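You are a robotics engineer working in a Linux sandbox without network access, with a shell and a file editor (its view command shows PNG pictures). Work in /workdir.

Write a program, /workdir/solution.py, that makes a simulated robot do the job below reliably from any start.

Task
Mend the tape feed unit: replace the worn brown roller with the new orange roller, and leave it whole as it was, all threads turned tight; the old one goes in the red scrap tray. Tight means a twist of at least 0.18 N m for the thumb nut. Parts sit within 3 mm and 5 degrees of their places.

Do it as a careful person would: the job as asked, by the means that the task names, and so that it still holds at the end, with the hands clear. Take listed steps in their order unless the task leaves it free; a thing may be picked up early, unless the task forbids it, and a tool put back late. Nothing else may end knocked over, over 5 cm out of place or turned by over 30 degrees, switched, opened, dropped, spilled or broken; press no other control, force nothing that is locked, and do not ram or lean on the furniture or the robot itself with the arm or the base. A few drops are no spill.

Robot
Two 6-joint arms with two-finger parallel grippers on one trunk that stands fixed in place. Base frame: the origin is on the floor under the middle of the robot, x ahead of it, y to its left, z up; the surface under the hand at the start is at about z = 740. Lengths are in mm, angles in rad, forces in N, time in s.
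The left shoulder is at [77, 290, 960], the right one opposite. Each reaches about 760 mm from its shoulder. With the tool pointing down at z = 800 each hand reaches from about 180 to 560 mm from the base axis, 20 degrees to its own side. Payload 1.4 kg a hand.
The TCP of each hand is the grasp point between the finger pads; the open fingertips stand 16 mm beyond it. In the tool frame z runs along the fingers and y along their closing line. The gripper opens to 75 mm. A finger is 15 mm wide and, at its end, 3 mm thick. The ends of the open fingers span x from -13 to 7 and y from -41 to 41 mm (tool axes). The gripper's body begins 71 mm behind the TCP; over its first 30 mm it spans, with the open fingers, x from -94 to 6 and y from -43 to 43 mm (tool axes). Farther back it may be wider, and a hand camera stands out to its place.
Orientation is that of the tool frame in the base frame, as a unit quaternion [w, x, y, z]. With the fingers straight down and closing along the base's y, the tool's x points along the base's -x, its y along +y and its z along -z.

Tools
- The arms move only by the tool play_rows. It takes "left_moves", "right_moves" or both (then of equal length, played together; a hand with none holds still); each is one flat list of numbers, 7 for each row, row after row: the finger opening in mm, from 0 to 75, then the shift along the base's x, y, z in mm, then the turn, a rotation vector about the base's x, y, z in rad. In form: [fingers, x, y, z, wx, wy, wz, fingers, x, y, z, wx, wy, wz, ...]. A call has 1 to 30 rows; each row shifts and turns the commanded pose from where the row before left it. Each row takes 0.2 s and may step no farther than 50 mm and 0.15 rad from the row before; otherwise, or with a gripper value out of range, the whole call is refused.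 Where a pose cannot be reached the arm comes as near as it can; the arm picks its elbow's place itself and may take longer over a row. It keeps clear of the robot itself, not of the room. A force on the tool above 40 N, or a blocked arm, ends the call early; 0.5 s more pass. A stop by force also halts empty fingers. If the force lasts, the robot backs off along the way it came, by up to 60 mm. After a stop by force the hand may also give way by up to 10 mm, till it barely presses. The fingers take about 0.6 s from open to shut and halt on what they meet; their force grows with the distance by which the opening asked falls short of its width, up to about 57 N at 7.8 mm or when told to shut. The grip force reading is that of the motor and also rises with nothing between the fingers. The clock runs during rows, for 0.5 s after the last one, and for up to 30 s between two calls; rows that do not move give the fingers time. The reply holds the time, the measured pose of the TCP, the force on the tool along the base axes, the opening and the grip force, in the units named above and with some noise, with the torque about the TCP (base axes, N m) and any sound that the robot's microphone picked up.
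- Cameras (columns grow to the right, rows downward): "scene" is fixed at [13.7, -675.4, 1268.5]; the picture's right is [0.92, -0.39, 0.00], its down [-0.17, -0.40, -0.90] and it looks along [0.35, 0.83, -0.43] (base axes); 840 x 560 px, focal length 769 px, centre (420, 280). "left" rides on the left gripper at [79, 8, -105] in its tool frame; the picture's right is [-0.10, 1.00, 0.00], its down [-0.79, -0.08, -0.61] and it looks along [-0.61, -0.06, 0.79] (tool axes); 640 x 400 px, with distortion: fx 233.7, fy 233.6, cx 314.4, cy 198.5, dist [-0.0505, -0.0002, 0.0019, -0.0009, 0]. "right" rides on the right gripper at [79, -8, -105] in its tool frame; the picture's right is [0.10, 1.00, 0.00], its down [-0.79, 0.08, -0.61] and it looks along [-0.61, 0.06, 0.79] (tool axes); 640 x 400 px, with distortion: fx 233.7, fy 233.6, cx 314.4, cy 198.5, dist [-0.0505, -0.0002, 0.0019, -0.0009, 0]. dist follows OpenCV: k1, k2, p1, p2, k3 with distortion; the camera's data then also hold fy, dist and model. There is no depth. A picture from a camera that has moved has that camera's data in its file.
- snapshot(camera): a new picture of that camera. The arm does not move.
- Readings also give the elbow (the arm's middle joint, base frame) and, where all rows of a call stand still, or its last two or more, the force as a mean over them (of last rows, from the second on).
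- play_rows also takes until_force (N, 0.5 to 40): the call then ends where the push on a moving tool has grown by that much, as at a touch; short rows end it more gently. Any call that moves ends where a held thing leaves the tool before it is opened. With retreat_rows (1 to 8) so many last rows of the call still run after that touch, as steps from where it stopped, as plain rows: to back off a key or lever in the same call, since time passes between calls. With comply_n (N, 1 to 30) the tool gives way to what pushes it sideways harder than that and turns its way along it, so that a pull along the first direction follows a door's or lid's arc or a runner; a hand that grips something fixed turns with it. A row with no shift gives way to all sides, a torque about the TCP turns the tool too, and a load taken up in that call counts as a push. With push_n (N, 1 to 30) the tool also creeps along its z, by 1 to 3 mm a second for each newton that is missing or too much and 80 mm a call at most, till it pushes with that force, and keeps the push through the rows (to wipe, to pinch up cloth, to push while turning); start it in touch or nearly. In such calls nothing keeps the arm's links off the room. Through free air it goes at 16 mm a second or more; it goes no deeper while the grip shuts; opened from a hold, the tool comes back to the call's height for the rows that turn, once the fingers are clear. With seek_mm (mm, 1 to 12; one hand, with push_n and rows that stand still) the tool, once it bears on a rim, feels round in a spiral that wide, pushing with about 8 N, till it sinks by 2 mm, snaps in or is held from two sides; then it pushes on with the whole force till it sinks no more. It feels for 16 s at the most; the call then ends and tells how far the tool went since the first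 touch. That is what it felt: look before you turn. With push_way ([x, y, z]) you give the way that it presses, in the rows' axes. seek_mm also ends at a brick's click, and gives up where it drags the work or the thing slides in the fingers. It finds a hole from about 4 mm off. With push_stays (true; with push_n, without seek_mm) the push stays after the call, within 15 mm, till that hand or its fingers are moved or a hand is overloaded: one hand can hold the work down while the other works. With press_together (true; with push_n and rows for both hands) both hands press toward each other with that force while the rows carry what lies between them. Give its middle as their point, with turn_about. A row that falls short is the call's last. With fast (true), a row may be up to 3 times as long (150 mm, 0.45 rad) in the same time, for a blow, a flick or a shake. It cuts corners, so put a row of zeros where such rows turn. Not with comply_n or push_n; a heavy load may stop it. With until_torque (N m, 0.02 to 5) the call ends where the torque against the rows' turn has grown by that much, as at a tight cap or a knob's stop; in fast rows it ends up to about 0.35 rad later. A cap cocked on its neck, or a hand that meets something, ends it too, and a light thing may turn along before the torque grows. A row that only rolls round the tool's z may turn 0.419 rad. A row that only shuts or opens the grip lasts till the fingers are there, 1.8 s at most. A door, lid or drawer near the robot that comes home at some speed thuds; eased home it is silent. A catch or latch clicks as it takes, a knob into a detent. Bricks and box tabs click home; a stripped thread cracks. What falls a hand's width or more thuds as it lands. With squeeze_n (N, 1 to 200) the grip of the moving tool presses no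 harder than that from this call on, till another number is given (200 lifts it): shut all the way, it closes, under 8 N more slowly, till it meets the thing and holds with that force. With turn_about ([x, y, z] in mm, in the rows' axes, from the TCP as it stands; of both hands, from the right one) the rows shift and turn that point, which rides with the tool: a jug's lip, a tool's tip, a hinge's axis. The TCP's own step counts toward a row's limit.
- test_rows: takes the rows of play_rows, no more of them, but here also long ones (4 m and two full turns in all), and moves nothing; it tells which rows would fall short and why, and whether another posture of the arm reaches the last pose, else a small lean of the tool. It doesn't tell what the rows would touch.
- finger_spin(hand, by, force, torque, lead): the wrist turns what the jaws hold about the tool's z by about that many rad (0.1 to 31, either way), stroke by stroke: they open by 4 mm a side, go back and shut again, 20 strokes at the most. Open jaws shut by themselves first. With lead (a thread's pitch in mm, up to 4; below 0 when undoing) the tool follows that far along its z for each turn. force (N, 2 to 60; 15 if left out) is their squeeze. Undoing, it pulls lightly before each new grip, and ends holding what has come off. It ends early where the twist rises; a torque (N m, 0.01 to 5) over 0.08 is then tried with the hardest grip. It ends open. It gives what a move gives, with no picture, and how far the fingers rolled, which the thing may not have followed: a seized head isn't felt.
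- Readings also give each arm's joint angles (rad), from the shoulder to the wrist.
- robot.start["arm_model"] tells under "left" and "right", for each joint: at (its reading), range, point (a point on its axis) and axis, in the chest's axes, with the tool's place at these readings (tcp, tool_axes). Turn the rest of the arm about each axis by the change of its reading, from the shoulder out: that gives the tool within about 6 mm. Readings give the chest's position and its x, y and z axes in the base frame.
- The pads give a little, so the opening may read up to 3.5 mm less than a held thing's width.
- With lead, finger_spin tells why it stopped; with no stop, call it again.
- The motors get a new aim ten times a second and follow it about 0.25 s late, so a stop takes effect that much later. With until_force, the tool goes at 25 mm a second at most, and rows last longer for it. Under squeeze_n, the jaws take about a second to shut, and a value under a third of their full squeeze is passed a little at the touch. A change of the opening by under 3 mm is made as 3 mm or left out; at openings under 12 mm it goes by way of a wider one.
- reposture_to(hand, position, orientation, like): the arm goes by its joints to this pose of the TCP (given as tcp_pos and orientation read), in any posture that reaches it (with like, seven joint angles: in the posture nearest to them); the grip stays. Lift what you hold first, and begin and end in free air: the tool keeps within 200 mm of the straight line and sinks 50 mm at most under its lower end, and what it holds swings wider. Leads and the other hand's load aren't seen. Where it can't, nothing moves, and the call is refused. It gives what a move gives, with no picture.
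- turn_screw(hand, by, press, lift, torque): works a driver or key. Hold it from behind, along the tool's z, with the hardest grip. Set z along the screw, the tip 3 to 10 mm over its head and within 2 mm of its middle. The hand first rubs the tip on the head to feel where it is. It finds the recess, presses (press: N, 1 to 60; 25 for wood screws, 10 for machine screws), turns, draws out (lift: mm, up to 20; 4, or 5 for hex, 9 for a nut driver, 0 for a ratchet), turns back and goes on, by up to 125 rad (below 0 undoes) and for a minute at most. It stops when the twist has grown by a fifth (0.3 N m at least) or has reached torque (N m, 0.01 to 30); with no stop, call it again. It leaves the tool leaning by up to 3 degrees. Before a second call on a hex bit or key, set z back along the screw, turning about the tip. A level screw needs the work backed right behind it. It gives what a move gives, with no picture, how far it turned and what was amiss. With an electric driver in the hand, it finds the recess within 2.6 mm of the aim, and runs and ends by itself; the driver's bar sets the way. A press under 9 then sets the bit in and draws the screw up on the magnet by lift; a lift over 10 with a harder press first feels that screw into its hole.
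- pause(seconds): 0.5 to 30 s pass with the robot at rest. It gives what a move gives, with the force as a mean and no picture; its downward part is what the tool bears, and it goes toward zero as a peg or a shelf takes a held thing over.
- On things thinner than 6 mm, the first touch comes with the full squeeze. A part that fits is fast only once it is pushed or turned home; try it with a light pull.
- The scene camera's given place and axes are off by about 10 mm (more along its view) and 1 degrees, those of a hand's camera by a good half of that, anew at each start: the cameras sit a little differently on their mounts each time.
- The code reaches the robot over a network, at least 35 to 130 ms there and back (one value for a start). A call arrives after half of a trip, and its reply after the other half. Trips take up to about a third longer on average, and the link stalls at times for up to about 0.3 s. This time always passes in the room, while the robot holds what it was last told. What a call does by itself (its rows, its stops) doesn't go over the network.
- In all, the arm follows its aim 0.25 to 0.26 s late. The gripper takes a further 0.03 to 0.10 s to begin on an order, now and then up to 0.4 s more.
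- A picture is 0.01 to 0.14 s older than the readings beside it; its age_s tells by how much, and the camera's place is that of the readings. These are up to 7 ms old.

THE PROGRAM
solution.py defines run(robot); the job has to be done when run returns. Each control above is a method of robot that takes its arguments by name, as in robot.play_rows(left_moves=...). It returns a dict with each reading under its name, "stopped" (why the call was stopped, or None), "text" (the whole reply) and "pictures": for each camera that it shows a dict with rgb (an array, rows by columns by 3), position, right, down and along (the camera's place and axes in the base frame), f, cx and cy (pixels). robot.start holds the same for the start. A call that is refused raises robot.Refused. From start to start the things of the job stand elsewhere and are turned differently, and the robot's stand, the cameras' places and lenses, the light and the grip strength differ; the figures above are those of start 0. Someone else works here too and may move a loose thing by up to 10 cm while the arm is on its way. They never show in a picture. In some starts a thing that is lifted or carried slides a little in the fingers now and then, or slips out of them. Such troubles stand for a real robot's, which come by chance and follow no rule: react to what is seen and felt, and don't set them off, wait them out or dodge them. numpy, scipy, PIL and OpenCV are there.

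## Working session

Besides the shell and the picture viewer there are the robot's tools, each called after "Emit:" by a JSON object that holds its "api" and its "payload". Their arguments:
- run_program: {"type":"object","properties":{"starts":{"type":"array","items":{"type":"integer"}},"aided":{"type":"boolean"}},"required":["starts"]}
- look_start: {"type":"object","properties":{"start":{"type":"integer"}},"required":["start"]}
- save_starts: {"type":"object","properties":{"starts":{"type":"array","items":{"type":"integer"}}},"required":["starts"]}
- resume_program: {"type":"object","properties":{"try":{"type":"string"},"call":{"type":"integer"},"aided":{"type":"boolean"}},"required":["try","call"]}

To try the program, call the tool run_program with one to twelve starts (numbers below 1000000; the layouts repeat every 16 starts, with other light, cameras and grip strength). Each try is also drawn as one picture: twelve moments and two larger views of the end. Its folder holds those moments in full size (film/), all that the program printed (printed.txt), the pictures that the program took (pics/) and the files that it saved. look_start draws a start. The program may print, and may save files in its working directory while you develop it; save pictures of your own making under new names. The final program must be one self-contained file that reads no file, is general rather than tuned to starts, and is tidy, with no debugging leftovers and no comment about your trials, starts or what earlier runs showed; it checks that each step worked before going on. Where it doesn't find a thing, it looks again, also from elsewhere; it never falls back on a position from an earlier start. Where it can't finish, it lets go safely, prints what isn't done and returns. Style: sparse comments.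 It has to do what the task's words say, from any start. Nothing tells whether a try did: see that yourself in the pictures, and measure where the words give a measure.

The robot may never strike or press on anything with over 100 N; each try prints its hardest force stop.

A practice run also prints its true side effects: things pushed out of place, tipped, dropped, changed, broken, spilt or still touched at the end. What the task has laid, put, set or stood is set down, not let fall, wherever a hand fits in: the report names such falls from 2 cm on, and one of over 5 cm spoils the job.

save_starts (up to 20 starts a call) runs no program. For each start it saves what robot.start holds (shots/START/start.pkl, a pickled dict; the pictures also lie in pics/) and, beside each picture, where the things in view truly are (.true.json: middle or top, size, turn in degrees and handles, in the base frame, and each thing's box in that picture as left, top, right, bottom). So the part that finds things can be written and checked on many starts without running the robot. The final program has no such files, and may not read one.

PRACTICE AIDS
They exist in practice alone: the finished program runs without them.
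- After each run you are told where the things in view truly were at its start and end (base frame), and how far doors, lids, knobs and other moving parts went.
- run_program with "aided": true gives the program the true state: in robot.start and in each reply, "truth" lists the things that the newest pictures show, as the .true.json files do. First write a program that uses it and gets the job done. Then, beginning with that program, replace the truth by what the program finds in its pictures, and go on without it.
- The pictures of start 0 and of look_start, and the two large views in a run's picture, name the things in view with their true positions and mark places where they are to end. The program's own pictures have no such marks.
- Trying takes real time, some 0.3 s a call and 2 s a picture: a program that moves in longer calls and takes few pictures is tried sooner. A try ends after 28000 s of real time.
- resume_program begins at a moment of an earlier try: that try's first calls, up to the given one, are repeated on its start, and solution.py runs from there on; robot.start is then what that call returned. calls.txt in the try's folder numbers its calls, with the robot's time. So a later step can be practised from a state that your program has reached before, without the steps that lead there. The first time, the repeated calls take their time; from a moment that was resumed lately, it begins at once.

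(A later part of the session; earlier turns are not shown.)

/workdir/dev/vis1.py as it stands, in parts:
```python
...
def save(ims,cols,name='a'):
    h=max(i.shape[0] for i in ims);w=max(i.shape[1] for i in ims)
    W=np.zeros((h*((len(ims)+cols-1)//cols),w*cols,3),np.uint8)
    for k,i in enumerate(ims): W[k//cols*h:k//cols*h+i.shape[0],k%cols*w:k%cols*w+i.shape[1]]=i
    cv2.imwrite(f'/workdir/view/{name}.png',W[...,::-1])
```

Emit:
{"api": "run_program", "payload": {"starts": [60,61,63,50,51,48,49,52,53,56,59,62], "aided": true}}

```text
start 60: the program ran to its end; ended at 625 s after 391 calls; force stops 0; side effects: none; picture: runs/022_start60/film.png
truly, at the start (base frame, mm): blue pinch roller middle [467.0, -153.0, 794.0], turned -90.0 degrees; orange roller middle [453.0, -289.0, 751.0], turned 117.0 degrees; bearing bridge middle [467.0, -137.0, 814.0], turned -90.0 degrees; thumb nut middle [467.0, -75.0, 826.0], turned -90.0 degrees; thumb nut middle [467.0, -199.0, 826.0], turned -90.0 degrees; worn brown roller middle [467.0, -120.0, 791.0], turned -90.0 degrees; red scrap tray inside top [517.0, 163.0, 744.0], turned -87.0 degrees; red scrap tray middle [517.0, 163.0, 757.0], turned -87.0 degrees; leaflet middle [641.0, -170.0, 873.0], turned -84.0 degrees
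truly, at the end (base frame, mm): blue pinch roller middle [467.0, -153.0, 794.0], turned -90.0 degrees; orange roller middle [467.0, -120.0, 791.0], turned -108.0 degrees; bearing bridge middle [467.0, -137.0, 814.0], turned -90.0 degrees; thumb nut middle [467.0, -75.0, 826.0], turned 179.0 degrees; thumb nut middle [467.0, -199.0, 826.0], turned -66.0 degrees; worn brown roller middle [516.0, 164.0, 755.0], turned -55.0 degrees; red scrap tray inside top [517.0, 163.0, 744.0], turned -87.0 degrees; red scrap tray middle [517.0, 163.0, 757.0], turned -87.0 degrees; leaflet middle [641.0, -170.0, 873.0], turned -84.0 degrees

start 61: the program ran to its end; ended at 547 s after 356 calls; force stops 0; side effects: none; picture: runs/022_start61/film.png
truly, at the start (base frame, mm): blue pinch roller middle [467.0, -103.0, 794.0], turned -90.0 degrees; orange roller middle [427.0, -425.0, 751.0], turned -115.0 degrees; bearing bridge middle [467.0, -87.0, 814.0], turned -90.0 degrees; thumb nut middle [467.0, -25.0, 826.0], turned -90.0 degrees; thumb nut middle [467.0, -149.0, 826.0], turned -90.0 degrees; worn brown roller middle [467.0, -70.0, 791.0], turned -90.0 degrees; red scrap tray inside top [517.0, 213.0, 744.0], turned -87.0 degrees; red scrap tray middle [517.0, 213.0, 757.0], turned -87.0 degrees
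truly, at the end (base frame, mm): blue pinch roller middle [467.0, -103.0, 794.0], turned -90.0 degrees; orange roller middle [467.0, -70.0, 791.0], turned -25.0 degrees; bearing bridge middle [467.0, -87.0, 814.0], turned -90.0 degrees; thumb nut middle [467.0, -25.0, 826.0], turned 120.0 degrees; thumb nut middle [467.0, -149.0, 826.0], turned -3.0 degrees; worn brown roller middle [513.0, 207.0, 755.0], turned -105.0 degrees; red scrap tray inside top [517.0, 213.0, 744.0], turned -87.0 degrees; red scrap tray middle [517.0, 213.0, 757.0], turned -87.0 degrees

start 63: the program ran to its end; ended at 555 s after 329 calls; force stops 0; side effects: none; picture: runs/022_start63/film.png
truly, at the start (base frame, mm): blue pinch roller middle [367.0, 47.0, 794.0], turned -90.0 degrees; orange roller middle [215.0, 18.0, 751.0], turned -36.0 degrees; bearing bridge middle [367.0, 63.0, 814.0], turned -90.0 degrees; thumb nut middle [367.0, 125.0, 826.0], turned -90.0 degrees; thumb nut middle [367.0, 1.0, 826.0], turned -90.0 degrees; worn brown roller middle [367.0, 80.0, 791.0], turned -90.0 degrees; red scrap tray inside top [417.0, 363.0, 744.0], turned -87.0 degrees; red scrap tray middle [417.0, 363.0, 757.0], turned -87.0 degrees; leaflet middle [656.0, 37.0, 873.0], turned -79.0 degrees
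truly, at the end (base frame, mm): blue pinch roller middle [367.0, 47.0, 794.0], turned -90.0 degrees; orange roller middle [367.0, 80.0, 791.0], turned -35.0 degrees; bearing bridge middle [367.0, 63.0, 814.0], turned -90.0 degrees; thumb nut middle [367.0, 125.0, 826.0], turned -90.0 degrees; thumb nut middle [367.0, 1.0, 826.0], turned 37.0 degrees; worn brown roller middle [412.0, 374.0, 755.0], turned -75.0 degrees; red scrap tray inside top [417.0, 363.0, 744.0], turned -87.0 degrees; red scrap tray middle [417.0, 363.0, 757.0], turned -87.0 degrees
Trying again: the left hand fell short.

start 50: the program ran to its end; ended at 599 s after 370 calls; force stops 0; side effects: none; picture: runs/022_start50/film.png
truly, at the start (base frame, mm): blue pinch roller middle [367.0, 47.0, 794.0], turned -90.0 degrees; orange roller middle [226.0, 15.0, 751.0], turned 153.0 degrees; bearing bridge middle [367.0, 63.0, 814.0], turned -90.0 degrees; thumb nut middle [367.0, 125.0, 826.0], turned -90.0 degrees; thumb nut middle [367.0, 1.0, 826.0], turned -90.0 degrees; worn brown roller middle [367.0, 80.0, 791.0], turned -90.0 degrees; red scrap tray inside top [417.0, 363.0, 744.0], turned -87.0 degrees; red scrap tray middle [417.0, 363.0, 757.0], turned -87.0 degrees; leaflet middle [660.0, -12.0, 873.0], turned -86.0 degrees
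truly, at the end (base frame, mm): blue pinch roller middle [367.0, 47.0, 794.0], turned -90.0 degrees; orange roller middle [367.0, 80.0, 791.0], turned 151.0 degrees; bearing bridge middle [367.0, 63.0, 814.0], turned -90.0 degrees; thumb nut middle [367.0, 125.0, 826.0], turned 92.0 degrees; thumb nut middle [367.0, 1.0, 826.0], turned 174.0 degrees; worn brown roller middle [421.0, 366.0, 755.0], turned -75.0 degrees; red scrap tray inside top [417.0, 363.0, 744.0], turned -87.0 degrees; red scrap tray middle [417.0, 363.0, 757.0], turned -87.0 degrees
Trying again: the unit does not show clearly.

start 51: the program ran to its end; ended at 605 s after 359 calls; force stops 0; side effects: none; picture: runs/022_start51/film.png
truly, at the start (base frame, mm): blue pinch roller middle [367.0, -103.0, 794.0], turned -90.0 degrees; orange roller middle [237.0, -138.0, 751.0], turned 128.0 degrees; bearing bridge middle [367.0, -87.0, 814.0], turned -90.0 degrees; thumb nut middle [367.0, -25.0, 826.0], turned -90.0 degrees; thumb nut middle [367.0, -149.0, 826.0], turned -90.0 degrees; worn brown roller middle [367.0, -70.0, 791.0], turned -90.0 degrees; red scrap tray inside top [417.0, 213.0, 744.0], turned -87.0 degrees; red scrap tray middle [417.0, 213.0, 757.0], turned -87.0 degrees; leaflet middle [648.0, -213.0, 873.0], turned -97.0 degrees
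truly, at the end (base frame, mm): blue pinch roller middle [367.0, -103.0, 794.0], turned -90.0 degrees; orange roller middle [367.0, -70.0, 791.0], turned 127.0 degrees; bearing bridge middle [367.0, -87.0, 814.0], turned -90.0 degrees; thumb nut middle [367.0, -25.0, 826.0], turned 174.0 degrees; thumb nut middle [367.0, -149.0, 826.0], turned -37.0 degrees; worn brown roller middle [421.0, 205.0, 755.0], turned -91.0 degrees; red scrap tray inside top [420.0, 213.0, 744.0], turned -87.0 degrees; red scrap tray middle [420.0, 213.0, 757.0], turned -87.0 degrees; leaflet middle [648.0, -213.0, 873.0], turned -97.0 degrees

start 48: the program ran to its end; ended at 576 s after 343 calls; force stops 0; side effects: none; picture: runs/022_start48/film.png
truly, at the start (base frame, mm): blue pinch roller middle [367.0, -53.0, 794.0], turned -90.0 degrees; orange roller middle [273.0, 4.0, 751.0], turned 21.0 degrees; bearing bridge middle [367.0, -37.0, 814.0], turned -90.0 degrees; thumb nut middle [367.0, 25.0, 826.0], turned -90.0 degrees; thumb nut middle [367.0, -99.0, 826.0], turned -90.0 degrees; worn brown roller middle [367.0, -20.0, 791.0], turned -90.0 degrees; red scrap tray inside top [417.0, 263.0, 744.0], turned -87.0 degrees; red scrap tray middle [417.0, 263.0, 757.0], turned -87.0 degrees; leaflet middle [566.0, -110.0, 873.0], turned -94.0 degrees
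truly, at the end (base frame, mm): blue pinch roller middle [367.0, -53.0, 794.0], turned -90.0 degrees; orange roller middle [367.0, -20.0, 791.0], turned 19.0 degrees; bearing bridge middle [367.0, -37.0, 814.0], turned -90.0 degrees; thumb nut middle [367.0, 25.0, 826.0], turned 73.0 degrees; thumb nut middle [367.0, -99.0, 826.0], turned -4.0 degrees; worn brown roller middle [416.0, 265.0, 755.0], turned -89.0 degrees; red scrap tray inside top [417.0, 263.0, 744.0], turned -87.0 degrees; red scrap tray middle [417.0, 263.0, 757.0], turned -87.0 degrees; leaflet middle [566.0, -110.0, 873.0], turned -94.0 degrees

start 49: the program ran to its end; ended at 583 s after 350 calls; force stops 0; side effects: none; picture: runs/022_start49/film.png
truly, at the start (base frame, mm): blue pinch roller middle [467.0, -3.0, 794.0], turned -90.0 degrees; orange roller middle [363.0, -53.0, 751.0], turned -35.0 degrees; bearing bridge middle [467.0, 13.0, 814.0], turned -90.0 degrees; thumb nut middle [467.0, 75.0, 826.0], turned -90.0 degrees; thumb nut middle [467.0, -49.0, 826.0], turned -90.0 degrees; worn brown roller middle [467.0, 30.0, 791.0], turned -90.0 degrees; red scrap tray inside top [517.0, 313.0, 744.0], turned -87.0 degrees; red scrap tray middle [517.0, 313.0, 757.0], turned -87.0 degrees; leaflet middle [709.0, 56.0, 873.0], turned -89.0 degrees
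truly, at the end (base frame, mm): blue pinch roller middle [467.0, -3.0, 794.0], turned -90.0 degrees; orange roller middle [467.0, 30.0, 791.0], turned -125.0 degrees; bearing bridge middle [467.0, 13.0, 814.0], turned -90.0 degrees; thumb nut middle [467.0, 75.0, 826.0], turned -111.0 degrees; thumb nut middle [467.0, -49.0, 826.0], turned 28.0 degrees; worn brown roller middle [516.0, 316.0, 755.0], turned -75.0 degrees; red scrap tray inside top [517.0, 313.0, 744.0], turned -87.0 degrees; red scrap tray middle [517.0, 313.0, 757.0], turned -87.0 degrees

start 52: the program ran to its end; ended at 585 s after 368 calls; force stops 0; side effects: none; picture: runs/022_start52/film.png
truly, at the start (base frame, mm): blue pinch roller middle [367.0, -3.0, 794.0], turned -90.0 degrees; orange roller middle [284.0, -74.0, 751.0], turned -79.0 degrees; bearing bridge middle [367.0, 13.0, 814.0], turned -90.0 degrees; thumb nut middle [367.0, 75.0, 826.0], turned -90.0 degrees; thumb nut middle [367.0, -49.0, 826.0], turned -90.0 degrees; worn brown roller middle [367.0, 30.0, 791.0], turned -90.0 degrees; red scrap tray inside top [417.0, 313.0, 744.0], turned -87.0 degrees; red scrap tray middle [417.0, 313.0, 757.0], turned -87.0 degrees; leaflet middle [659.0, 129.0, 873.0], turned -88.0 degrees
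truly, at the end (base frame, mm): blue pinch roller middle [367.0, -3.0, 794.0], turned -90.0 degrees; orange roller middle [367.0, 30.0, 791.0], turned -19.0 degrees; bearing bridge middle [367.0, 13.0, 814.0], turned -90.0 degrees; thumb nut middle [367.0, 75.0, 826.0], turned 81.0 degrees; thumb nut middle [367.0, -49.0, 826.0], turned -150.0 degrees; worn brown roller middle [423.0, 315.0, 755.0], turned -90.0 degrees; red scrap tray inside top [417.0, 313.0, 744.0], turned -87.0 degrees; red scrap tray middle [417.0, 313.0, 757.0], turned -87.0 degrees
Trying again: the thumb nut slipped out of the fingers.

start 53: the program ran to its end; ended at 603 s after 399 calls; force stops 0; side effects: none; picture: runs/022_start53/film.png
truly, at the start (base frame, mm): blue pinch roller middle [367.0, -103.0, 794.0], turned -90.0 degrees; orange roller middle [273.0, -149.0, 751.0], turned 33.0 degrees; bearing bridge middle [367.0, -87.0, 814.0], turned -90.0 degrees; thumb nut middle [367.0, -25.0, 826.0], turned -90.0 degrees; thumb nut middle [367.0, -149.0, 826.0], turned -90.0 degrees; worn brown roller middle [367.0, -70.0, 791.0], turned -90.0 degrees; red scrap tray inside top [417.0, 213.0, 744.0], turned -87.0 degrees; red scrap tray middle [417.0, 213.0, 757.0], turned -87.0 degrees; leaflet middle [684.0, -154.0, 873.0], turned -78.0 degrees
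truly, at the end (base frame, mm): blue pinch roller middle [367.0, -103.0, 794.0], turned -90.0 degrees; orange roller middle [367.0, -70.0, 791.0], turned 16.0 degrees; bearing bridge middle [367.0, -87.0, 814.0], turned -90.0 degrees; thumb nut middle [367.0, -25.0, 826.0], turned -51.0 degrees; thumb nut middle [367.0, -149.0, 826.0], turned -45.0 degrees; worn brown roller middle [413.0, 216.0, 755.0], turned -85.0 degrees; red scrap tray inside top [415.0, 213.0, 744.0], turned -87.0 degrees; red scrap tray middle [415.0, 213.0, 757.0], turned -87.0 degrees
Trying again: the bridge has slid in the fingers.
Trying again: the thumb nut is not on its stud.
Trying again: the thumb nut is not on its stud.
Trying again: the thumb nut is not on its stud.
Trying again: the thumb nut does not show from close by.

start 56: the program ran to its end; ended at 533 s after 363 calls; force stops 0; side effects: none; picture: runs/022_start56/film.png
truly, at the start (base frame, mm): blue pinch roller middle [417.0, -103.0, 794.0], turned -90.0 degrees; orange roller middle [366.0, -224.0, 751.0], turned 106.0 degrees; bearing bridge middle [417.0, -87.0, 814.0], turned -90.0 degrees; thumb nut middle [417.0, -25.0, 826.0], turned -90.0 degrees; thumb nut middle [417.0, -149.0, 826.0], turned -90.0 degrees; worn brown roller middle [417.0, -70.0, 791.0], turned -90.0 degrees; red scrap tray inside top [467.0, 213.0, 744.0], turned -87.0 degrees; red scrap tray middle [467.0, 213.0, 757.0], turned -87.0 degrees; leaflet middle [657.0, -206.0, 873.0], turned -82.0 degrees
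truly, at the end (base frame, mm): blue pinch roller middle [417.0, -103.0, 794.0], turned -90.0 degrees; orange roller middle [417.0, -70.0, 791.0], turned -89.0 degrees; bearing bridge middle [417.0, -87.0, 814.0], turned -90.0 degrees; thumb nut middle [417.0, -25.0, 831.0], turned -180.0 degrees; thumb nut middle [417.0, -149.0, 826.0], turned 1.0 degrees; worn brown roller middle [468.0, 217.0, 755.0], turned -90.0 degrees; red scrap tray inside top [467.0, 213.0, 744.0], turned -87.0 degrees; red scrap tray middle [467.0, 213.0, 757.0], turned -87.0 degrees; leaflet middle [657.0, -206.0, 873.0], turned -82.0 degrees
Trying again: the thumb nut is not on its stud.
Trying again: the thumb nut is not on its stud.
Trying again: the thumb nut is not on its stud.
Trying again: the thumb nut is not on its stud.
Trying again: the thumb nut is not on its stud.
Trying again: the thumb nut is not on its stud.
Trying again: the thumb nut is not on its stud.
Trying again: the thumb nut is not on its stud.
Stopped, because too many setbacks. Not done: screw the second thumb nut tight.

start 59: the program ran to its end; ended at 584 s after 366 calls; force stops 0; side effects: none; picture: runs/022_start59/film.png
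truly, at the start (base frame, mm): blue pinch roller middle [367.0, -53.0, 794.0], turned -90.0 degrees; orange roller middle [290.0, -173.0, 751.0], turned 109.0 degrees; bearing bridge middle [367.0, -37.0, 814.0], turned -90.0 degrees; thumb nut middle [367.0, 25.0, 826.0], turned -90.0 degrees; thumb nut middle [367.0, -99.0, 826.0], turned -90.0 degrees; worn brown roller middle [367.0, -20.0, 791.0], turned -90.0 degrees; red scrap tray inside top [417.0, 263.0, 744.0], turned -87.0 degrees; red scrap tray middle [417.0, 263.0, 757.0], turned -87.0 degrees; leaflet middle [542.0, -140.0, 873.0], turned -96.0 degrees
truly, at the end (base frame, mm): blue pinch roller middle [367.0, -53.0, 794.0], turned -90.0 degrees; orange roller middle [367.0, -20.0, 791.0], turned 105.0 degrees; bearing bridge middle [367.0, -37.0, 814.0], turned -90.0 degrees; thumb nut middle [367.0, 25.0, 826.0], turned -96.0 degrees; thumb nut middle [367.0, -99.0, 826.0], turned 100.0 degrees; worn brown roller middle [417.0, 264.0, 755.0], turned -95.0 degrees; red scrap tray inside top [417.0, 263.0, 744.0], turned -87.0 degrees; red scrap tray middle [417.0, 263.0, 757.0], turned -87.0 degrees; leaflet middle [542.0, -140.0, 873.0], turned -96.0 degrees
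Trying again: the thumb nut slipped out of the fingers.
Trying again: the thumb nut does not show from close by.
Trying again: the thumb nut does not show from close by.

start 62: the program ran to its end; ended at 647 s after 421 calls; force stops 0; side effects: none; picture: runs/022_start62/film.png
truly, at the start (base frame, mm): blue pinch roller middle [467.0, -3.0, 794.0], turned -90.0 degrees; orange roller middle [331.0, -33.0, 751.0], turned 159.0 degrees; bearing bridge middle [467.0, 13.0, 814.0], turned -90.0 degrees; thumb nut middle [467.0, 75.0, 826.0], turned -90.0 degrees; thumb nut middle [467.0, -49.0, 826.0], turned -90.0 degrees; worn brown roller middle [467.0, 30.0, 791.0], turned -90.0 degrees; red scrap tray inside top [517.0, 313.0, 744.0], turned -87.0 degrees; red scrap tray middle [517.0, 313.0, 757.0], turned -87.0 degrees
truly, at the end (base frame, mm): blue pinch roller middle [467.0, -3.0, 794.0], turned -90.0 degrees; orange roller middle [467.0, 30.0, 791.0], turned 69.0 degrees; bearing bridge middle [467.0, 13.0, 814.0], turned -90.0 degrees; thumb nut middle [467.0, 75.0, 826.0], turned -89.0 degrees; thumb nut middle [467.0, -49.0, 826.0], turned 92.0 degrees; worn brown roller middle [526.0, 318.0, 755.0], turned -75.0 degrees; red scrap tray inside top [523.0, 315.0, 744.0], turned -87.0 degrees; red scrap tray middle [523.0, 315.0, 757.0], turned -87.0 degrees
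Trying again: the fingers missed the thumb nut.
```

```bash
cd /workdir; grep -n "Trying" runs/022_start56/details.txt | head -3; n=$(grep -n "Trying" runs/022_start56/details.txt | head -1 | cut -d: -f1); sed -n "$((n-22)),$((n+22))p" runs/022_start56/details.txt | cut -c1-230
```

```text
339:Trying again: the thumb nut is not on its stud.
355:Trying again: the thumb nut is not on its stud.
366:Trying again: the thumb nut is not on its stud.
#284 443.4 r move<travel pad [424.1 -23.  865.2] yaw 145 F [0.7 0.9 0.7] tq -0.04 g 24.3  
#285 look look_at_unit<offers<screw_on nut 1.00(0.99)/0.59 unit 0.96(0.94)/0.72 sighted True shift [2.8 0.2 1.1] [ 1.9 -0.3 -1.9] grasp [ 1.8 -0.  -3.4] [-19.1  -0.5 -73.2] load [ 5.4 56.4 73. ] 130.8 err [ 0.3 -0.2 -0. ] tilt 1/2
#286 445.6 r move<line_up pad [421.6 -20.6 841. ] yaw 145 F [1.7 0.1 1.9] tq 0.04 g 24.3  
#287 look look_at_unit<line_up<offers nut 1.00(1.00)/0.59 unit 0.96(0.95)/0.61 sighted True shift [ 5.1 -0.4  1. ] [ 1.7 -0.1 -2. ] grasp [ 1.9 -0.1 -3.6] [-19.   -0.3 -73.2] load [ 2.4 60.6 51.3] 130.8 err [0.4 0.  0.3] tilt 0/2
#288 447.1 r move<line_up pad [421.  -20.3 840.4] yaw 145 F [0.6 0.  1.5] tq 0.02 g 24.3  
#289 look look_at_unit<line_up<offers nut 1.00(1.00)/0.59 unit 0.98(0.98)/0.62 sighted True shift [ 5.6 -0.6  1.3] [ 1.7 -0.  -2. ] grasp [ 1.9 -0.  -3.6] [-18.8  -0.4 -73.2] load [ 0.2 62.3 51. ] 130.8 err [ 0.2  0.8 -0. ] tilt 0
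#290 448.0 r sink<screw_on pad [420.4 -20.  839. ] yaw 145 F [-0.8 -1.1  2.1] tq 0.0 g 24.3  
#291 448.8 r sink<screw_on pad [421.6 -20.5 835.6] yaw 145 F [0.  0.  0.9] tq 0.03 g 24.3  
#292 449.6 r sink<screw_on pad [421.4 -20.6 833.7] yaw 145 F [1.5 0.5 6. ] tq 0.03 g 24.3  
#293 450.4 r sink<screw_on pad [421.2 -20.5 833.2] yaw 145 F [5.4 3.1 9.5] tq 0.02 g 24.3  
#294 451.2 r sink<screw_on pad [421.9 -21.4 833.4] yaw 145 F [-2.1 -1.5  3.5] tq -0.01 g 24.3  
#295 453.8 r screw_on pad [424.4 -26.9 831.8] yaw -75 F [-4.7 -4.4  7.2] tq 0.08 g 24.3  
#296 455.2 r pull<comes_free pad [423.9 -26.6 835.6] yaw -75 F [ -9.4  -9.6 -17.9] tq 0.06 g 24.3  
#297 456.6 r release<screw_on pad [424.5 -26.4 834.6] yaw -75 F [ 1.3 -0.3 -1.1] tq -0.02 g 40.2  
#298 457.4 r move<screw_on pad [424.7 -27.4 856.8] yaw -75 F [-4.6 -3.5 -0.5] tq -0.03 g 40.2  
#299 458.1 r move<travel pad [425.2 -27.3 862.9] yaw -75 F [ 0.7 -0.4 -1.8] tq 0.0 g 40.2  
#300 464.8 r move<travel pad [423.8 -21.1 867. ] yaw 144 F [-6.  -4.2 -1.2] tq -0.01 g 40.2  
#301 look look_at_unit<reach_in<run_down unit 0.99(0.98)/0.62 sighted True shift [ 4.2 -0.2  1. ] [ 1.9 -0.3 -2. ]
#302 465.6 r move<reach_in pad [422.7 -22.5 859.2] yaw 144 F [-0.4  0.   1.3] tq -0.03 g 40.2  
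#303 look look_at_unit<reach_in<run_down unit 0.99(0.98)/0.68 sighted True shift [3.1 1.3 1.5] [ 1.8 -0.2 -1.8]
#304 466.9 r move<reach_in pad [423.8 -23.  838. ] yaw 145 F [-0.7  0.2  1.4] tq -0.02 g 40.2  
     lift None nut 0.86(0.80)/1.00 
Trying again: the thumb nut is not on its stud.
#305 467.9 r move<recover pad [422.7 -23.6 861.4] yaw 145 F [ 3.5  3.3 -2.3] tq 0.0 g 40.2  
#306 look find<recover unit 1.00(1.00)/0.69 sighted True shift [ 3.7  0.7 -0.3] [ 1.7 -0.3 -1.8]
     lift None nut 0.81(0.74)/1.00 
     spot thumb nut False [59] nut 0.58(0.57)/0.28 nut 0.59(0.54)/0.60 nut 0.61(0.53)/0.47  
#307 469.9 r move<travel pad [423.9 -25.8 863.9] yaw 145 F [ 2.2  2.3 -1.6] tq -0.04 g 40.2  
#308 474.5 r move<travel pad [425.1 -22.7 920.5] yaw 1 F [-4.3 -3.7 -1.8] tq -0.02 g 40.2  
#309 look find<recover unit 0.99(0.98)/0.97 sighted True shift [0.8 1.1 1.3] [ 2.1 -1.  -1.5]
     lift 4.46 nut 0.87(0.86)/1.00 err [ 0.   0.5 -0.5] tilt 0/0
     spot thumb nut True  [ 0.  62.  42.5] err [ 0.   0.5 -0.5] tilt 0/0
#310 479.3 r move<travel pad [422.7 -21.8 865.9] yaw 145 F [ 2.   0.8 -0.1] tq -0.05 g 40.2  
#311 look look_at_unit<reach_in<run_down unit 0.97(0.96)/0.64 sighted True shift [3.  0.5 1.2] [ 1.9 -0.4 -1.9]
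#312 480.2 r move<reach_in pad [421.3 -23.2 854.6] yaw 144 F [6.9 4.7 0.2] tq 0.0 g 40.2  
#313 look look_at_unit<reach_in<run_down unit 0.96(0.95)/0.57 sighted True shift [4.6 0.4 0.1] [ 1.5 -0.1 -2. ]
#314 481.6 r move<reach_in pad [424.8 -23.2 837.9] yaw 145 F [1.2 2.1 1.4] tq -0.02 g 40.2  
     lift None nut 0.92(0.87)/1.00 
Trying again: the thumb nut is not on its stud.
#315 482.6 r move<recover pad [426.9 -23.6 860.8] yaw 145 F [ 0.5  1.3 -2.2] tq -0.02 g 40.2  
#316 look find<recover unit 0.99(0.98)/0.71 sighted True shift [4.1 1.4 0.2] [ 1.7 -0.1 -1.8]
     lift 6.61 nut 0.89(0.82)/1.00 err [0.  0.5 1.6] tilt 0/0
     spot thumb nut True  [ 0.  62.  44.6] err [0.  0.5 1.6] tilt 0/0
#317 483.6 r move<travel pad [424.3 -22.4 863.9] yaw 145 F [-2.  -1.7 -1. ] tq -0.02 g 40.2  
#318 look look_at_unit<reach_in<run_down unit 0.96(0.96)/0.67 sighted True shift [ 3.8 -0.1  0.5] [ 1.9 -0.3 -2. ]
```

```bash
cd /workdir; grep -n "Trying" runs/022_start53/details.txt; grep -n -B3 -A8 "not on its stud" runs/022_start53/details.txt | cut -c1-210 | head -60
```

```text
204:Trying again: the bridge has slid in the fingers.
314:Trying again: the thumb nut is not on its stud.
330:Trying again: the thumb nut is not on its stud.
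346:Trying again: the thumb nut is not on its stud.
381:Trying again: the thumb nut does not show from close by.
311-#281 429.1 r run_down<screw_on pad [ 365.8 -147.5  834.1] yaw 136 F [2.1 0.5 0.6] tq -0.04 g 40.4  
312-#282 look look_at_unit<run_down<screw_on unit 0.88(0.86)/0.92 unit 0.88(0.86)/0.92 sighted True shift [2.1 3.6 1.2] [-2.7  0.2  1.2]
313-     lift None nut 0.85(0.79)/1.00 
314:Trying again: the thumb nut is not on its stud.
315-#283 430.5 r move<recover pad [ 364.4 -146.6  862.9] yaw 137 F [ 0.7 -0.2 -3.2] tq -0.02 g 40.4  
316-#284 look find<recover unit 0.92(0.91)/0.93 sighted True shift [3.8 2.1 0.4] [-2.6  0.5  1.2]
317-     lift 2.45 nut 0.83(0.77)/1.00 err [0.  0.5 2.4] tilt 0/0
318-     spot thumb nut True  [  0.  -62.   40.4] err [0.  0.5 2.4] tilt 0/0
319-#285 431.4 r move<travel pad [ 365.9 -148.7  863.5] yaw 136 F [ 2.1  0.  -1.9] tq 0.01 g 40.4  
320-#286 look look_at_unit<reach_in<run_down unit 0.89(0.88)/0.93 sighted True shift [3.9 2.6 0.3] [-2.6  0.6  1.4]
321-#287 432.3 r move<reach_in pad [ 366.5 -149.   858.1] yaw 136 F [-1.9 -0.4  1.6] tq 0.0 g 40.4  
322-#288 look look_at_unit<reach_in<run_down unit 0.90(0.89)/0.93 sighted True shift [2.7 3.7 1. ] [-2.7  0.4  1.4]
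--
327-#292 439.2 r run_down<screw_on pad [ 367.  -148.7  833.7] yaw 136 F [-3.  -0.5 -0.2] tq -0.03 g 40.4  
328-#293 look look_at_unit<run_down<screw_on unit 0.81(0.77)/0.99 unit 0.81(0.77)/0.99 sighted True shift [2.3 2.9 1.2] [-2.5  0.1  1.2]
329-     lift None nut 0.81(0.76)/1.00 
330:Trying again: the thumb nut is not on its stud.
331-#294 440.6 r move<recover pad [ 368.5 -149.4  864.2] yaw 137 F [-4.4 -1.2 -1.5] tq -0.04 g 40.4  
332-#295 look find<recover unit 0.89(0.88)/0.93 sighted True shift [3.5 3.6 1. ] [-2.6  0.5  1.5]
333-     lift 2.09 nut 0.72(0.68)/1.00 err [0.  0.5 2.1] tilt 0/0
334-     spot thumb nut True  [  0.  -62.   40.1] err [0.  0.5 2.1] tilt 0/0
335-#296 441.5 r move<travel pad [ 367.1 -149.1  864.8] yaw 136 F [4.1 1.1 0. ] tq 0.02 g 40.4  
336-#297 look look_at_unit<reach_in<run_down unit 0.91(0.90)/0.93 sighted True shift [3.3 2.3 0.9] [-2.7  0.5  1.2]
337-#298 442.5 r move<reach_in pad [ 365.9 -149.   857. ] yaw 136 F [-3.6 -3.  -1. ] tq 0.03 g 40.4  
338-#299 look look_at_unit<reach_in<run_down unit 0.90(0.89)/0.93 sighted True shift [3.9 1.7 1.3] [-2.6  0.5  1.2]
--
343-#303 448.0 r run_down<screw_on pad [ 365.4 -148.   832.8] yaw 135 F [-4.7 -2.3 -0.6] tq -0.09 g 39.5  
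344-#304 look look_at_unit<run_down<screw_on unit 0.90(0.87)/0.93 sighted True shift [3.4 2.7 1.1] [-2.5  0.3  1.3]
345-     lift None nut 0.81(0.76)/1.00 
346:Trying again: the thumb nut is not on its stud.
347-#305 449.3 r move<recover pad [ 365.  -147.   864.1] yaw 136 F [ 1.1 -0.2 -3. ] tq -0.05 g 39.5  
348-#306 look find<recover unit 0.90(0.89)/0.93 sighted True shift [3.7 3.1 0.5] [-2.7  0.5  1.4]
349-     lift 2.69 nut 0.84(0.76)/1.00 err [0.  0.5 2.7] tilt 0/0
350-     spot thumb nut True  [  0.  -62.   40.7] err [0.  0.5 2.7] tilt 0/0
351-#307 450.2 r move<travel pad [ 365.7 -148.   864.8] yaw 136 F [ 1.7  1.9 -0.9] tq 0.0 g 39.5  
352-#308 look look_at_unit<reach_in<run_down unit 0.92(0.92)/0.93 sighted True shift [3.4 3.4 0.6] [-2.6  0.6  1.5]
353-#309 451.1 r move<reach_in pad [ 366.4 -147.6  858.5] yaw 136 F [0.8 0.3 2. ] tq 0.0 g 39.5  
354-#310 look look_at_unit<reach_in<run_down unit 0.89(0.88)/0.93 sighted True shift [2.9 3.5 1.1] [-2.6  0.6  1.5]
```

```bash
cd /workdir; cat dev/raw.py; cat dev/cache2.py; python3 dev/raw.py 022_start56 303 309 313 >/dev/null; cp view/a.png view/b.png; python3 dev/raw.py 022_start53 282 284 293 >/dev/null; python3 -c "
from PIL import Image
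a,b=Image.open('/workdir/view/b.png'),Image.open('/workdir/view/a.png'); print(a.size,b.size)
c=Image.new('RGB',(a.width,a.height+b.height)); c.paste(a,(0,0)); c.paste(b,(0,a.height)); c.save('/workdir/view/a.png')"
```

```text
import sys
sys.path.insert(0,'/workdir/dev')
import harness, numpy as np, cv2
from vis1 import save
L=harness.load(sys.argv[1]); ims=[]
for c in sys.argv[2:]:
    c,*crop=[int(v) for v in c.split(',')]
    p=list(L[c][2]['pictures'].values())[0]['rgb']
    if crop:
        x,y,r=crop; p=cv2.resize(p[max(y-r,0):y+r,max(x-r,0):x+r],(480,480),interpolation=cv2.INTER_CUBIC)
    p=p.copy(); cv2.putText(p,str(c),(4,16),0,.5,(255,255,0)); ims.append(p)
save(ims,2 if ims[0].shape[1]>500 else 3)
"""cache2.py RUN: stores, for each look, the picture and the state before it"""
import sys,io,contextlib,pickle,copy
sys.path.insert(0,'/workdir/dev')
import numpy as np, harness
run=sys.argv[1]; out=[]
def patch(m,rec):
    look=m.Job.look
    def l(job,h):
        st=dict(hand=h.name,shift=h.shift.copy(),tilt=h.tilt.copy(),holding=h.holding and job.parts.index(h.part),held=h.holding,grasp=None if h.grasp is None else h.grasp.copy())
        st['things']=[{k:copy.deepcopy(getattr(t,k)) for k in('pose','seat','entry','mounted','lost')} for t in (*job.parts,job.unit,job.tray)]
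        v=look(job,h)
        if v is not None:
            f=sys._getframe(1); n=[]
            while f and len(n)<3:
                if f.f_code.co_filename.endswith('main.py'): n.append(f.f_code.co_name)
                f=f.f_back
            st.update(n=rec.n,by='<'.join(n),picture=v.picture,tool=h.tool,width=h.width,reading=h.reading.copy(),place=v.place,sighted=v.sighted,truth=rec.last.get('truth'),grasp2=None if h.grasp is None else h.grasp.copy(),shift2=h.shift.copy(),tilt2=h.tilt.copy())
            out.append(st)
        return v
    m.Job.look=l
with contextlib.redirect_stdout(io.StringIO()):
    rec=harness.go(None,run,patch=patch)
st=dict(rec.start)
pickle.dump((st,out),open(f'/workdir/cache/{run}.pkl','wb')); print(run,len(out),rec.n)
(1280, 800) (1280, 800)
```

View /workdir/view/a.png

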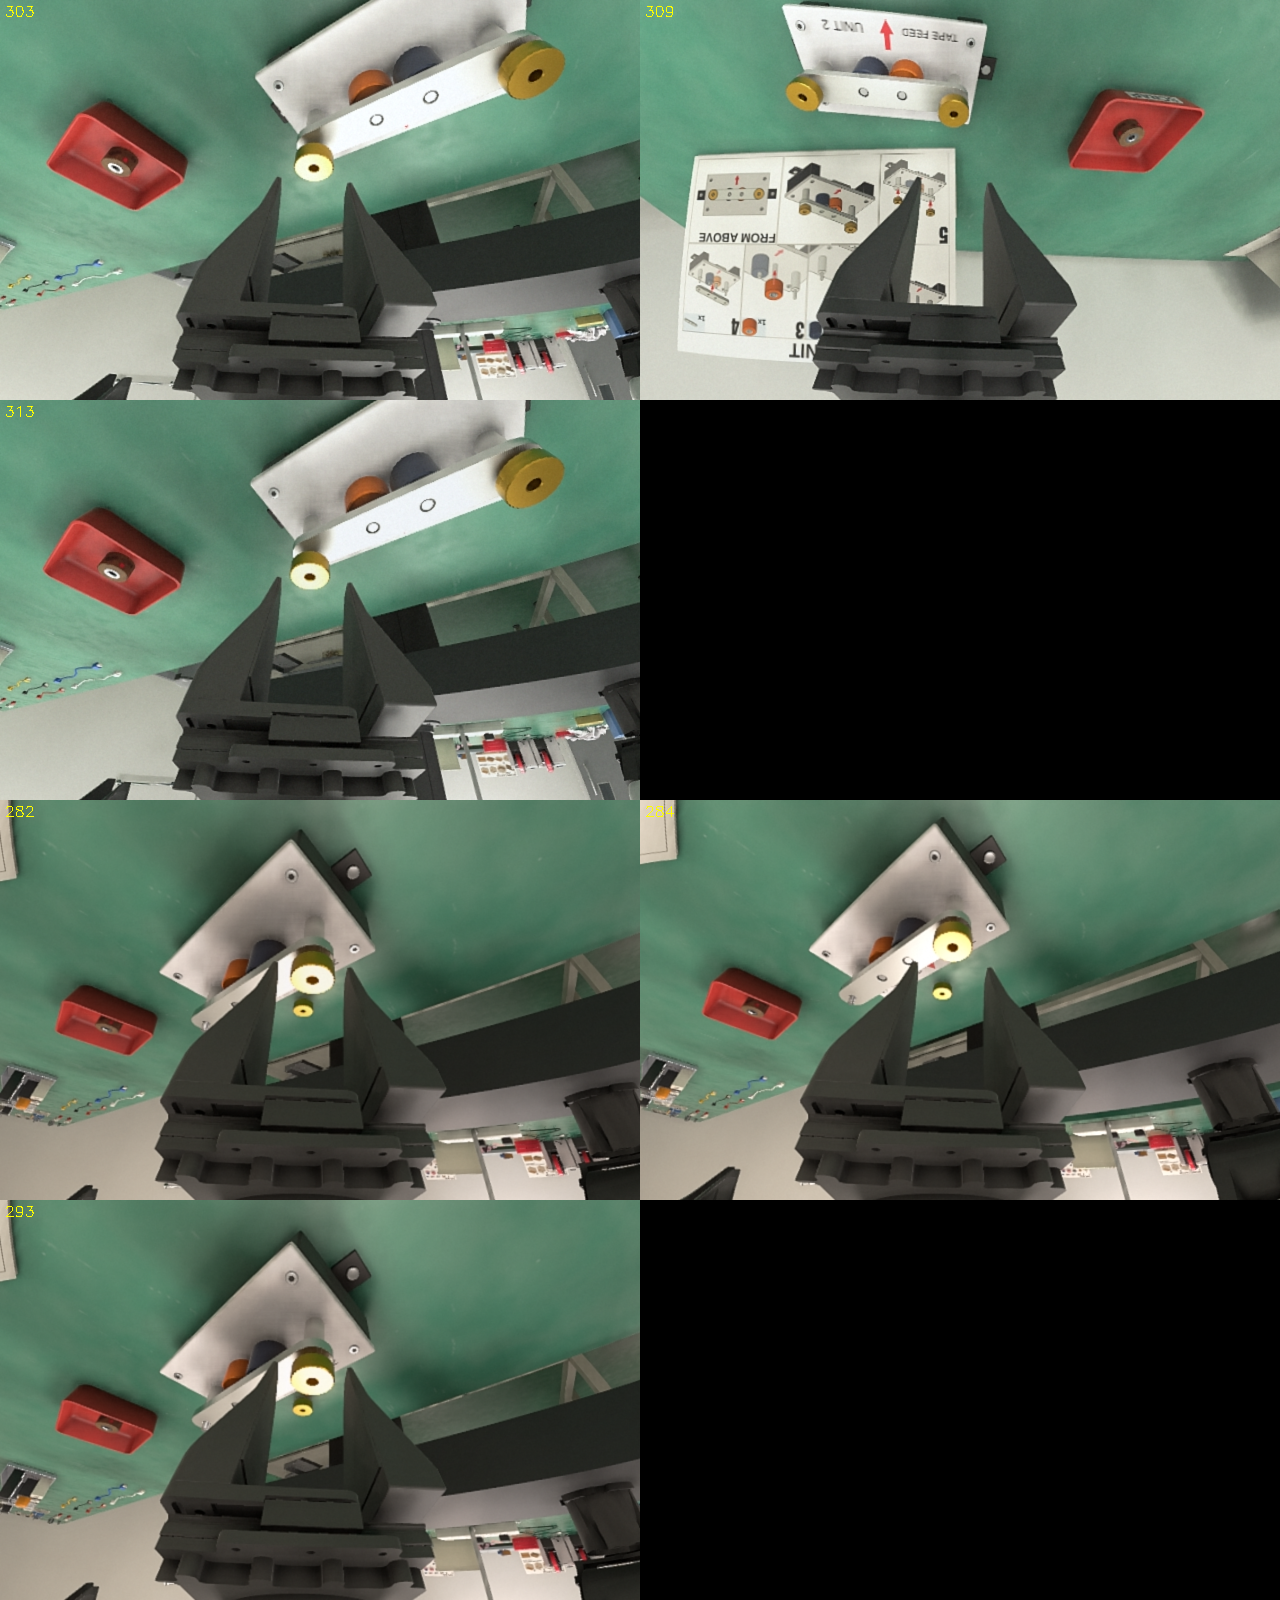

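```bash
cd /workdir; grep -B7 -A6 "from close by" runs/022_start53/details.txt | cut -c1-210; echo; grep -B9 -A30 "slipped" runs/022_start59/details.txt | cut -c1-230
```

```text
Done: screw the first thumb nut tight.
#328 473.1 r move<travel pad [263.2 -43.9 865.7] yaw 90 F [ 0.5  2.2 -1.1] tq -0.08 g 39.8  
#329 look find<close_in<pick unit 0.54(0.50)/0.55 unit 0.99(0.98)/0.55 sighted True shift [ 3.2 -1.6 -2.7] [-3.4 -0.9  1. ]
     spot thumb nut True [26] nut 0.94(0.92)/1.00 nut 0.80(0.78)/1.00 nut 0.78(0.77)/1.00 [-104.9   43.1  -40.8] err [ 0.1  0.6 -0.8] tilt 0/0
#330 474.8 r move<travel pad [262.8 -45.  780.3] yaw 90 F [-0.9 -1.2  2.5] tq -0.05 g 39.8  
#331 look close_in<pick<fetch unit 0.95(0.93)/0.55 sighted True shift [ 6.9 -3.9 -2.4] [-2.6 -0.3  1.3]
     spot thumb nut False [6] nut 1.00(1.00)/0.14 nut 1.00(0.98)/0.60 nut 1.00(0.97)/0.14  
Trying again: the thumb nut does not show from close by.
#332 476.8 r move<recover pad [264.6 -45.6 862.9] yaw 91 F [ 2.   0.4 -1.8] tq 0.03 g 39.8  
#333 477.7 r move<travel pad [262.4 -42.9 864.3] yaw 90 F [-0.7 -2.2 -0.7] tq 0.04 g 39.8  
#334 look find<close_in<pick unit 1.00(0.98)/0.56 sighted True shift [ 3.8 -2.  -2.6] [-3.4 -0.8  0.9]
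     spot thumb nut True nut 0.00(0.00)/0.00 nut 1.00(0.96)/1.00 [-80.6 101.8 -40.6] err [ 0.4  0.3 -0.6] tilt 0/0
#335 479.4 r move<travel pad [285.6  15.9 866.7] yaw 61 F [-1.8 -2.6  0.1] tq 0.05 g 39.8  
#336 look find<close_in<pick unit 0.98(0.97)/0.41 sighted True shift [ 6.1 -1.7 -3. ] [-3.5 -0.4  0.8]

#33 70.7 r unscrew<take_off pad [376.7 -90.3 836. ] yaw 140 F [ -8.1  -1.2 -16.4] tq -0.05 g 24.5  
#34 71.6 r pull<comes_free pad [377.3 -90.  837.2] yaw 140 F [-11.1  -4.9 -27.3] tq -0.04 g 24.5  
#35 75.2 r shut<unscrew pad [376.2 -93.9 835.9] yaw -80 F [-3.4 -2.7  0.2] tq 0.09 g 24.4  
#36 77.9 r unscrew<take_off pad [376.1 -91.5 842.2] yaw 140 F [-6.1 -3.  -1.1] tq -0.02 g 24.4  
#37 79.0 r pull<comes_free pad [376.5 -92.2 852. ] yaw 140 F [ 0.2  0.4 -2.2] tq 0.0 g 24.4  
#38 79.8 r move<unscrew pad [376.6 -91.7 863.1] yaw 140 F [ 2.4  2.  -3.1] tq 0.0 g 24.4  
#39 82.1 r move<travel pad [270.4 -76.2 864.1] yaw 90 F [ 4.   3.4 -0.7] tq 0.05 g 24.4  
#40 look park<take_off nut 1.00(1.00)/0.61 unit 0.36(0.29)/0.95 unit 0.95(0.91)/0.95 sighted True shift [ 0.2  0.7 -0.3] [ 3.2  0.9 -2.7] grasp [1.4 0.  0.4] [-0.2 -0.4  0. ] load [-114.2  -47.6   73.1] 1.7 err [-1.9  1.   1.1] ti
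#41 84.0 r move<set_down pad [271.4 -73.9 779.8] yaw 90 F [0.1 0.4 2.5] tq -0.01 g 0.0 stopped in row 7 (right hand): the held thing left the tool; the commanded pose is now the measured one 
Trying again: the thumb nut slipped out of the fingers.
#42 85.0 r release<recover pad [271.4 -73.7 779.9] yaw 90 F [-0.8  0.7  0. ] tq -0.02 g 40.0  
#43 86.8 r move<recover pad [270.8 -73.7 864.3] yaw 90 F [ 0.4 -1.  -3.4] tq 0.02 g 40.0  
#44 look find<recover unit 0.93(0.89)/0.84 sighted True shift [-0.5  2.2 -2.2] [ 3.   0.4 -2.9]
     lift None nut 0.00(0.00)/0.00 
     spot thumb nut True [26] nut 1.00(0.98)/1.00 nut 0.65(0.64)/1.00 nut 0.63(0.62)/1.00 [-103.7  -54.8  -28.8] err [-0.6  0.7 -1.8] tilt 90/90
Done: take the first thumb nut off.
#45 91.1 r move<travel pad [ 300.6 -381.   969.6] yaw 0 F [-3.3  0.7 -1.4] tq 0.0 g 40.0  
#46 96.3 l move<travel pad [377.   31.7 865.6] yaw -150 F [-6.3  4.3 -0.5] tq 0.06 g 40.0  
#47 look look_at_unit<reach_in<unscrew unit 0.95(0.94)/0.97 sighted True shift [-1.9  1.8  2.2] [-0.7 -3.6  0.7]
#48 97.2 l move<reach_in pad [376.1  32.  851.3] yaw -150 F [-3.1  2.1  0.8] tq 0.05 g 40.0  
#49 look look_at_unit<reach_in<unscrew unit 0.96(0.95)/1.00 sighted True shift [-2.5  1.9  2.3] [-0.7 -3.6  0.7]
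#50 98.5 l move<reach_in pad [375.7  31.8 831.1] yaw -150 F [-0.6 -0.1  1.4] tq 0.0 g 40.0  
     lift 0.32 nut 0.90(0.88)/1.00 err [0.  0.5 0.3] tilt 0/0
#51 99.7 l shut<unscrew pad [376.   31.6 830.7] yaw -150 F [ 0.3 -0.5  1.5] tq 0.06 g 25.0  
#52 102.3 l unscrew<take_off pad [373.8  31.7 832. ] yaw 70 F [ -9.4   8.6 -10.3] tq -0.08 g 25.0  
#53 105.9 l shut<unscrew pad [375.6  31.6 831.7] yaw -150 F [-2.8  2.9  1. ] tq -0.03 g 24.5  
#54 108.5 l unscrew<take_off pad [374.   32.6 833.2] yaw 69 F [ -7.9   8.3 -10.4] tq -0.09 g 24.5  
#55 112.1 l shut<unscrew pad [376.1  32.  831.8] yaw -150 F [ 0.4 -0.2  2.6] tq 0.06 g 24.6  
#56 114.6 l unscrew<take_off pad [374.6  32.8 833.6] yaw 69 F [ -0.5   0.9 -10.9] tq -0.05 g 24.5  
#57 118.2 l shut<unscrew pad [375.7  31.8 832.4] yaw -150 F [-4.9  3.3 -0.6] tq 0.01 g 24.8  
#58 120.8 l unscrew<take_off pad [374.5  32.7 834.1] yaw 70 F [ 3.  -1.2 -7.9] tq -0.06 g 24.8  
#59 124.4 l shut<unscrew pad [375.3  31.8 833.5] yaw -150 F [-5.9  4.  -0.5] tq 0.03 g 24.7  
#60 127.0 l unscrew<take_off pad [374.   32.7 834.8] yaw 70 F [ -7.    7.2 -10.4] tq -0.12 g 24.7  
#61 130.5 l shut<unscrew pad [375.3  31.2 834.1] yaw -150 F [-2.6  2.6  1.1] tq 0.0 g 24.4  
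#62 133.1 l unscrew<take_off pad [373.8  32.3 835.6] yaw 69 F [ -7.1   8.2 -12.1] tq -0.09 g 24.4  
#63 134.1 l pull<comes_free pad [374.1  32.3 836.7] yaw 70 F [-10.4   9.9 -21.6] tq -0.08 g 24.4  
#64 137.6 l shut<unscrew pad [375.5  31.7 834.6] yaw -150 F [-0.5 -0.2  1.1] tq 0.01 g 24.8  
#65 140.3 l unscrew<take_off pad [374.1  33.1 835.9] yaw 69 F [ -4.7   5.2 -10.2] tq -0.09 g 24.8  
#66 141.3 l pull<comes_free pad [374.2  33.  837.3] yaw 70 F [ -9.6  10.9 -22.4] tq -0.07 g 24.8  
#67 144.8 l shut<unscrew pad [375.5  31.6 835.2] yaw -150 F [-5.3  3.3 -0.1] tq 0.01 g 24.7  
```

```bash
cd /workdir; grep -B10 -A8 "Trying" runs/022_start62/details.txt | cut -c1-210; echo; grep -B5 -A5 "Trying" runs/022_start50/details.txt | cut -c1-210; echo;  grep -B4 -A5 "Trying" runs/022_start63/details.txt | cut -c1-250; for s in 53 56 59 62 50; do python3 dev/cache2.py 022_start$s; done
```

```text
#225 335.9 r move<travel pad [ 409.7 -119.3  865.4] yaw -15 F [-2.8 -0.8  0.7] tq 0.03 g 39.8  
#226 look find<close_in<pick unit 0.95(0.85)/1.00 sighted True shift [0.8 0.1 0.4] [ 1.6  0.7 -0. ]
     spot thumb nut True nut 1.00(0.95)/1.00 [ -55.6 -138.1  -40.5] err [ 1.4  0.4 -0.5] tilt 0/0
#227 337.2 r move<travel pad [ 414.  -119.6  779.4] yaw -15 F [-0.1 -0.6  2.1] tq 0.05 g 39.8  
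#228 look close_in<pick<fetch unit 0.72(0.65)/0.64 unit 0.74(0.72)/0.64 sighted True shift [ 8.8 -4.4 -1.1] [2.5 2.5 0.8]
     spot thumb nut True [26] nut 0.95(0.91)/1.00 nut 0.82(0.81)/1.00 nut 0.70(0.69)/1.00 [ -56.5 -138.9  -42.1] err [47.5  3.6 -2.1] tilt 0/0
#229 339.0 r move<close_in pad [ 410.5 -119.1  758.9] yaw -15 F [-0.3  0.1  2. ] tq 0.01 g 39.8  
#230 340.2 r move<close_in pad [ 408.9 -120.6  753. ] yaw -15 F [2.1 0.  1. ] tq 0.05 g 39.8  
#231 342.4 r shut<pick pad [ 409.4 -121.1  751.9] yaw -15 F [1.  0.9 0.5] tq -0.03 g 0.0  
#232 343.5 r release<shut pad [ 409.5 -121.2  751.8] yaw -15 F [-0.2 -0.8 -1.1] tq -0.02 g 40.0  
Trying again: the fingers missed the thumb nut.
#233 345.7 r move<recover pad [ 407.6 -122.9  864.5] yaw -16 F [-0.1  0.7 -3. ] tq 0.04 g 40.0  
#234 look find<recover unit 0.93(0.83)/1.00 sighted True shift [ 2.3 -0.3 -0.3] [ 1.6  1.2 -0.1]
     lift None nut 0.00(0.00)/0.00 
     spot thumb nut False nut 0.00(0.00)/0.00 nut 0.00(0.00)/0.00  
#235 347.1 r move<travel pad [ 411.3 -119.6  919.1] yaw -1 F [-1.   1.6 -2.2] tq -0.05 g 40.0  
#236 look find<recover unit 0.93(0.89)/1.00 sighted True shift [-1.   2.5 -0.2] [ 1.3  0.5 -0. ]
     lift None nut 0.11(0.10)/1.00 
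     spot thumb nut False [6] nut 0.00(0.00)/0.00 nut 0.00(0.00)/0.00 nut 0.00(0.00)/0.00  

#51 98.8 l move<travel pad [297.3 -67.7 861.8] yaw -75 F [ 0.5 -0.4 -1.7] tq 0.02 g 39.6  
#52 101.4 l move<travel pad [358.  127.3 864.5] yaw -140 F [ 0.7 -0.2 -0.8] tq 0.03 g 39.6  
#53 look look_at_unit<reach_in<unscrew unit 0.90(0.87)/0.94 sighted True shift [-10.5   3.7  -0.1] [ 2.3 -0.2  1.4]
#54 102.3 l move<reach_in pad [357.6 129.4 852.5] yaw -140 F [-0.6 -0.3  1.1] tq -0.01 g 39.6  
#55 look look_at_unit<reach_in<unscrew unit 0.75(0.75)/0.93 unit 0.75(0.75)/0.93 sighted False shift [-10.5   3.7  -0.1] [ 2.3 -0.2  1.4]
Trying again: the unit does not show clearly.
#56 103.3 l move<recover pad [356.3 130.1 863.8] yaw -140 F [ 1.  -1.4 -2.8] tq 0.06 g 39.6  
#57 104.1 l move<travel pad [357.9 130.9 864.2] yaw -135 F [ 0.4 -0.8 -0.8] tq 0.0 g 39.6  
#58 look look_at_unit<reach_in<unscrew unit 0.82(0.81)/0.94 unit 0.83(0.83)/0.94 sighted True shift [-10.6   1.2   0.7] [ 2.8 -0.2  1.1]
#59 105.1 l move<reach_in pad [358.3 131.5 852.8] yaw -135 F [-0.3 -1.2  2.3] tq 0.03 g 39.6  
#60 look look_at_unit<reach_in<unscrew unit 0.86(0.85)/0.93 unit 0.86(0.85)/0.93 sighted True shift [-10.2   1.8   1.8] [ 2.7 -0.1  1.2]

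#138 237.4 l move<travel pad [222.5  14.2 867.1] yaw -90 F [-1.3  3.1 -0.8] tq -0.01 g 46.2  
#139 look find<close_in<pick unit 0.31(0.29)/0.49 unit 0.97(0.95)/0.50 sighted True shift [30.3 19.6 -7.8] [0.7 7.3 2.4]
     spot orange roller True [13] roll 0.98(0.94)/1.00 roll 0.59(0.57)/1.00 roll 0.57(0.56)/1.00 [-150.5  -45.9  -39.3] err [ 1.5 -0.4  0.7] tilt 0/0
#140 239.0 l move<travel pad [227.5  18.4 799.6] yaw -91 F [1.  0.2 1.4] tq -0.03 g 46.2  row 3 (row 3: the arm would meet the robot's body; short by 19.0 mm and 0.0 rad)
Trying again: the left hand fell short.
#141 240.6 l move<recover pad [226.3  16.8 862.4] yaw -91 F [-0.1 -0.3 -2.2] tq -0.02 g 46.2  
#142 244.3 l move<travel pad [298.9 380.1 969.1] yaw 0 F [-3.9 -1.3 -2.5] tq -0.04 g 46.2  
#143 247.9 r move<travel pad [223.5  10.9 866.5] yaw 90 F [-2.7 -2.9  0.2] tq -0.02 g 46.5  
#144 look find<close_in<pick unit 0.83(0.75)/0.95 unit 0.87(0.83)/0.95 sighted True shift [ 0.7 -2.3  1.7] [ 0.1 -1.2 -3.3]
     spot orange roller True roll 1.00(0.97)/1.00 [-152.7  -46.8  -36.9] err [-0.7 -1.3  3.1] tilt 0/0
022_start53 79 399
022_start56 83 363
022_start59 67 366
022_start62 90 421
022_start50 68 370
```

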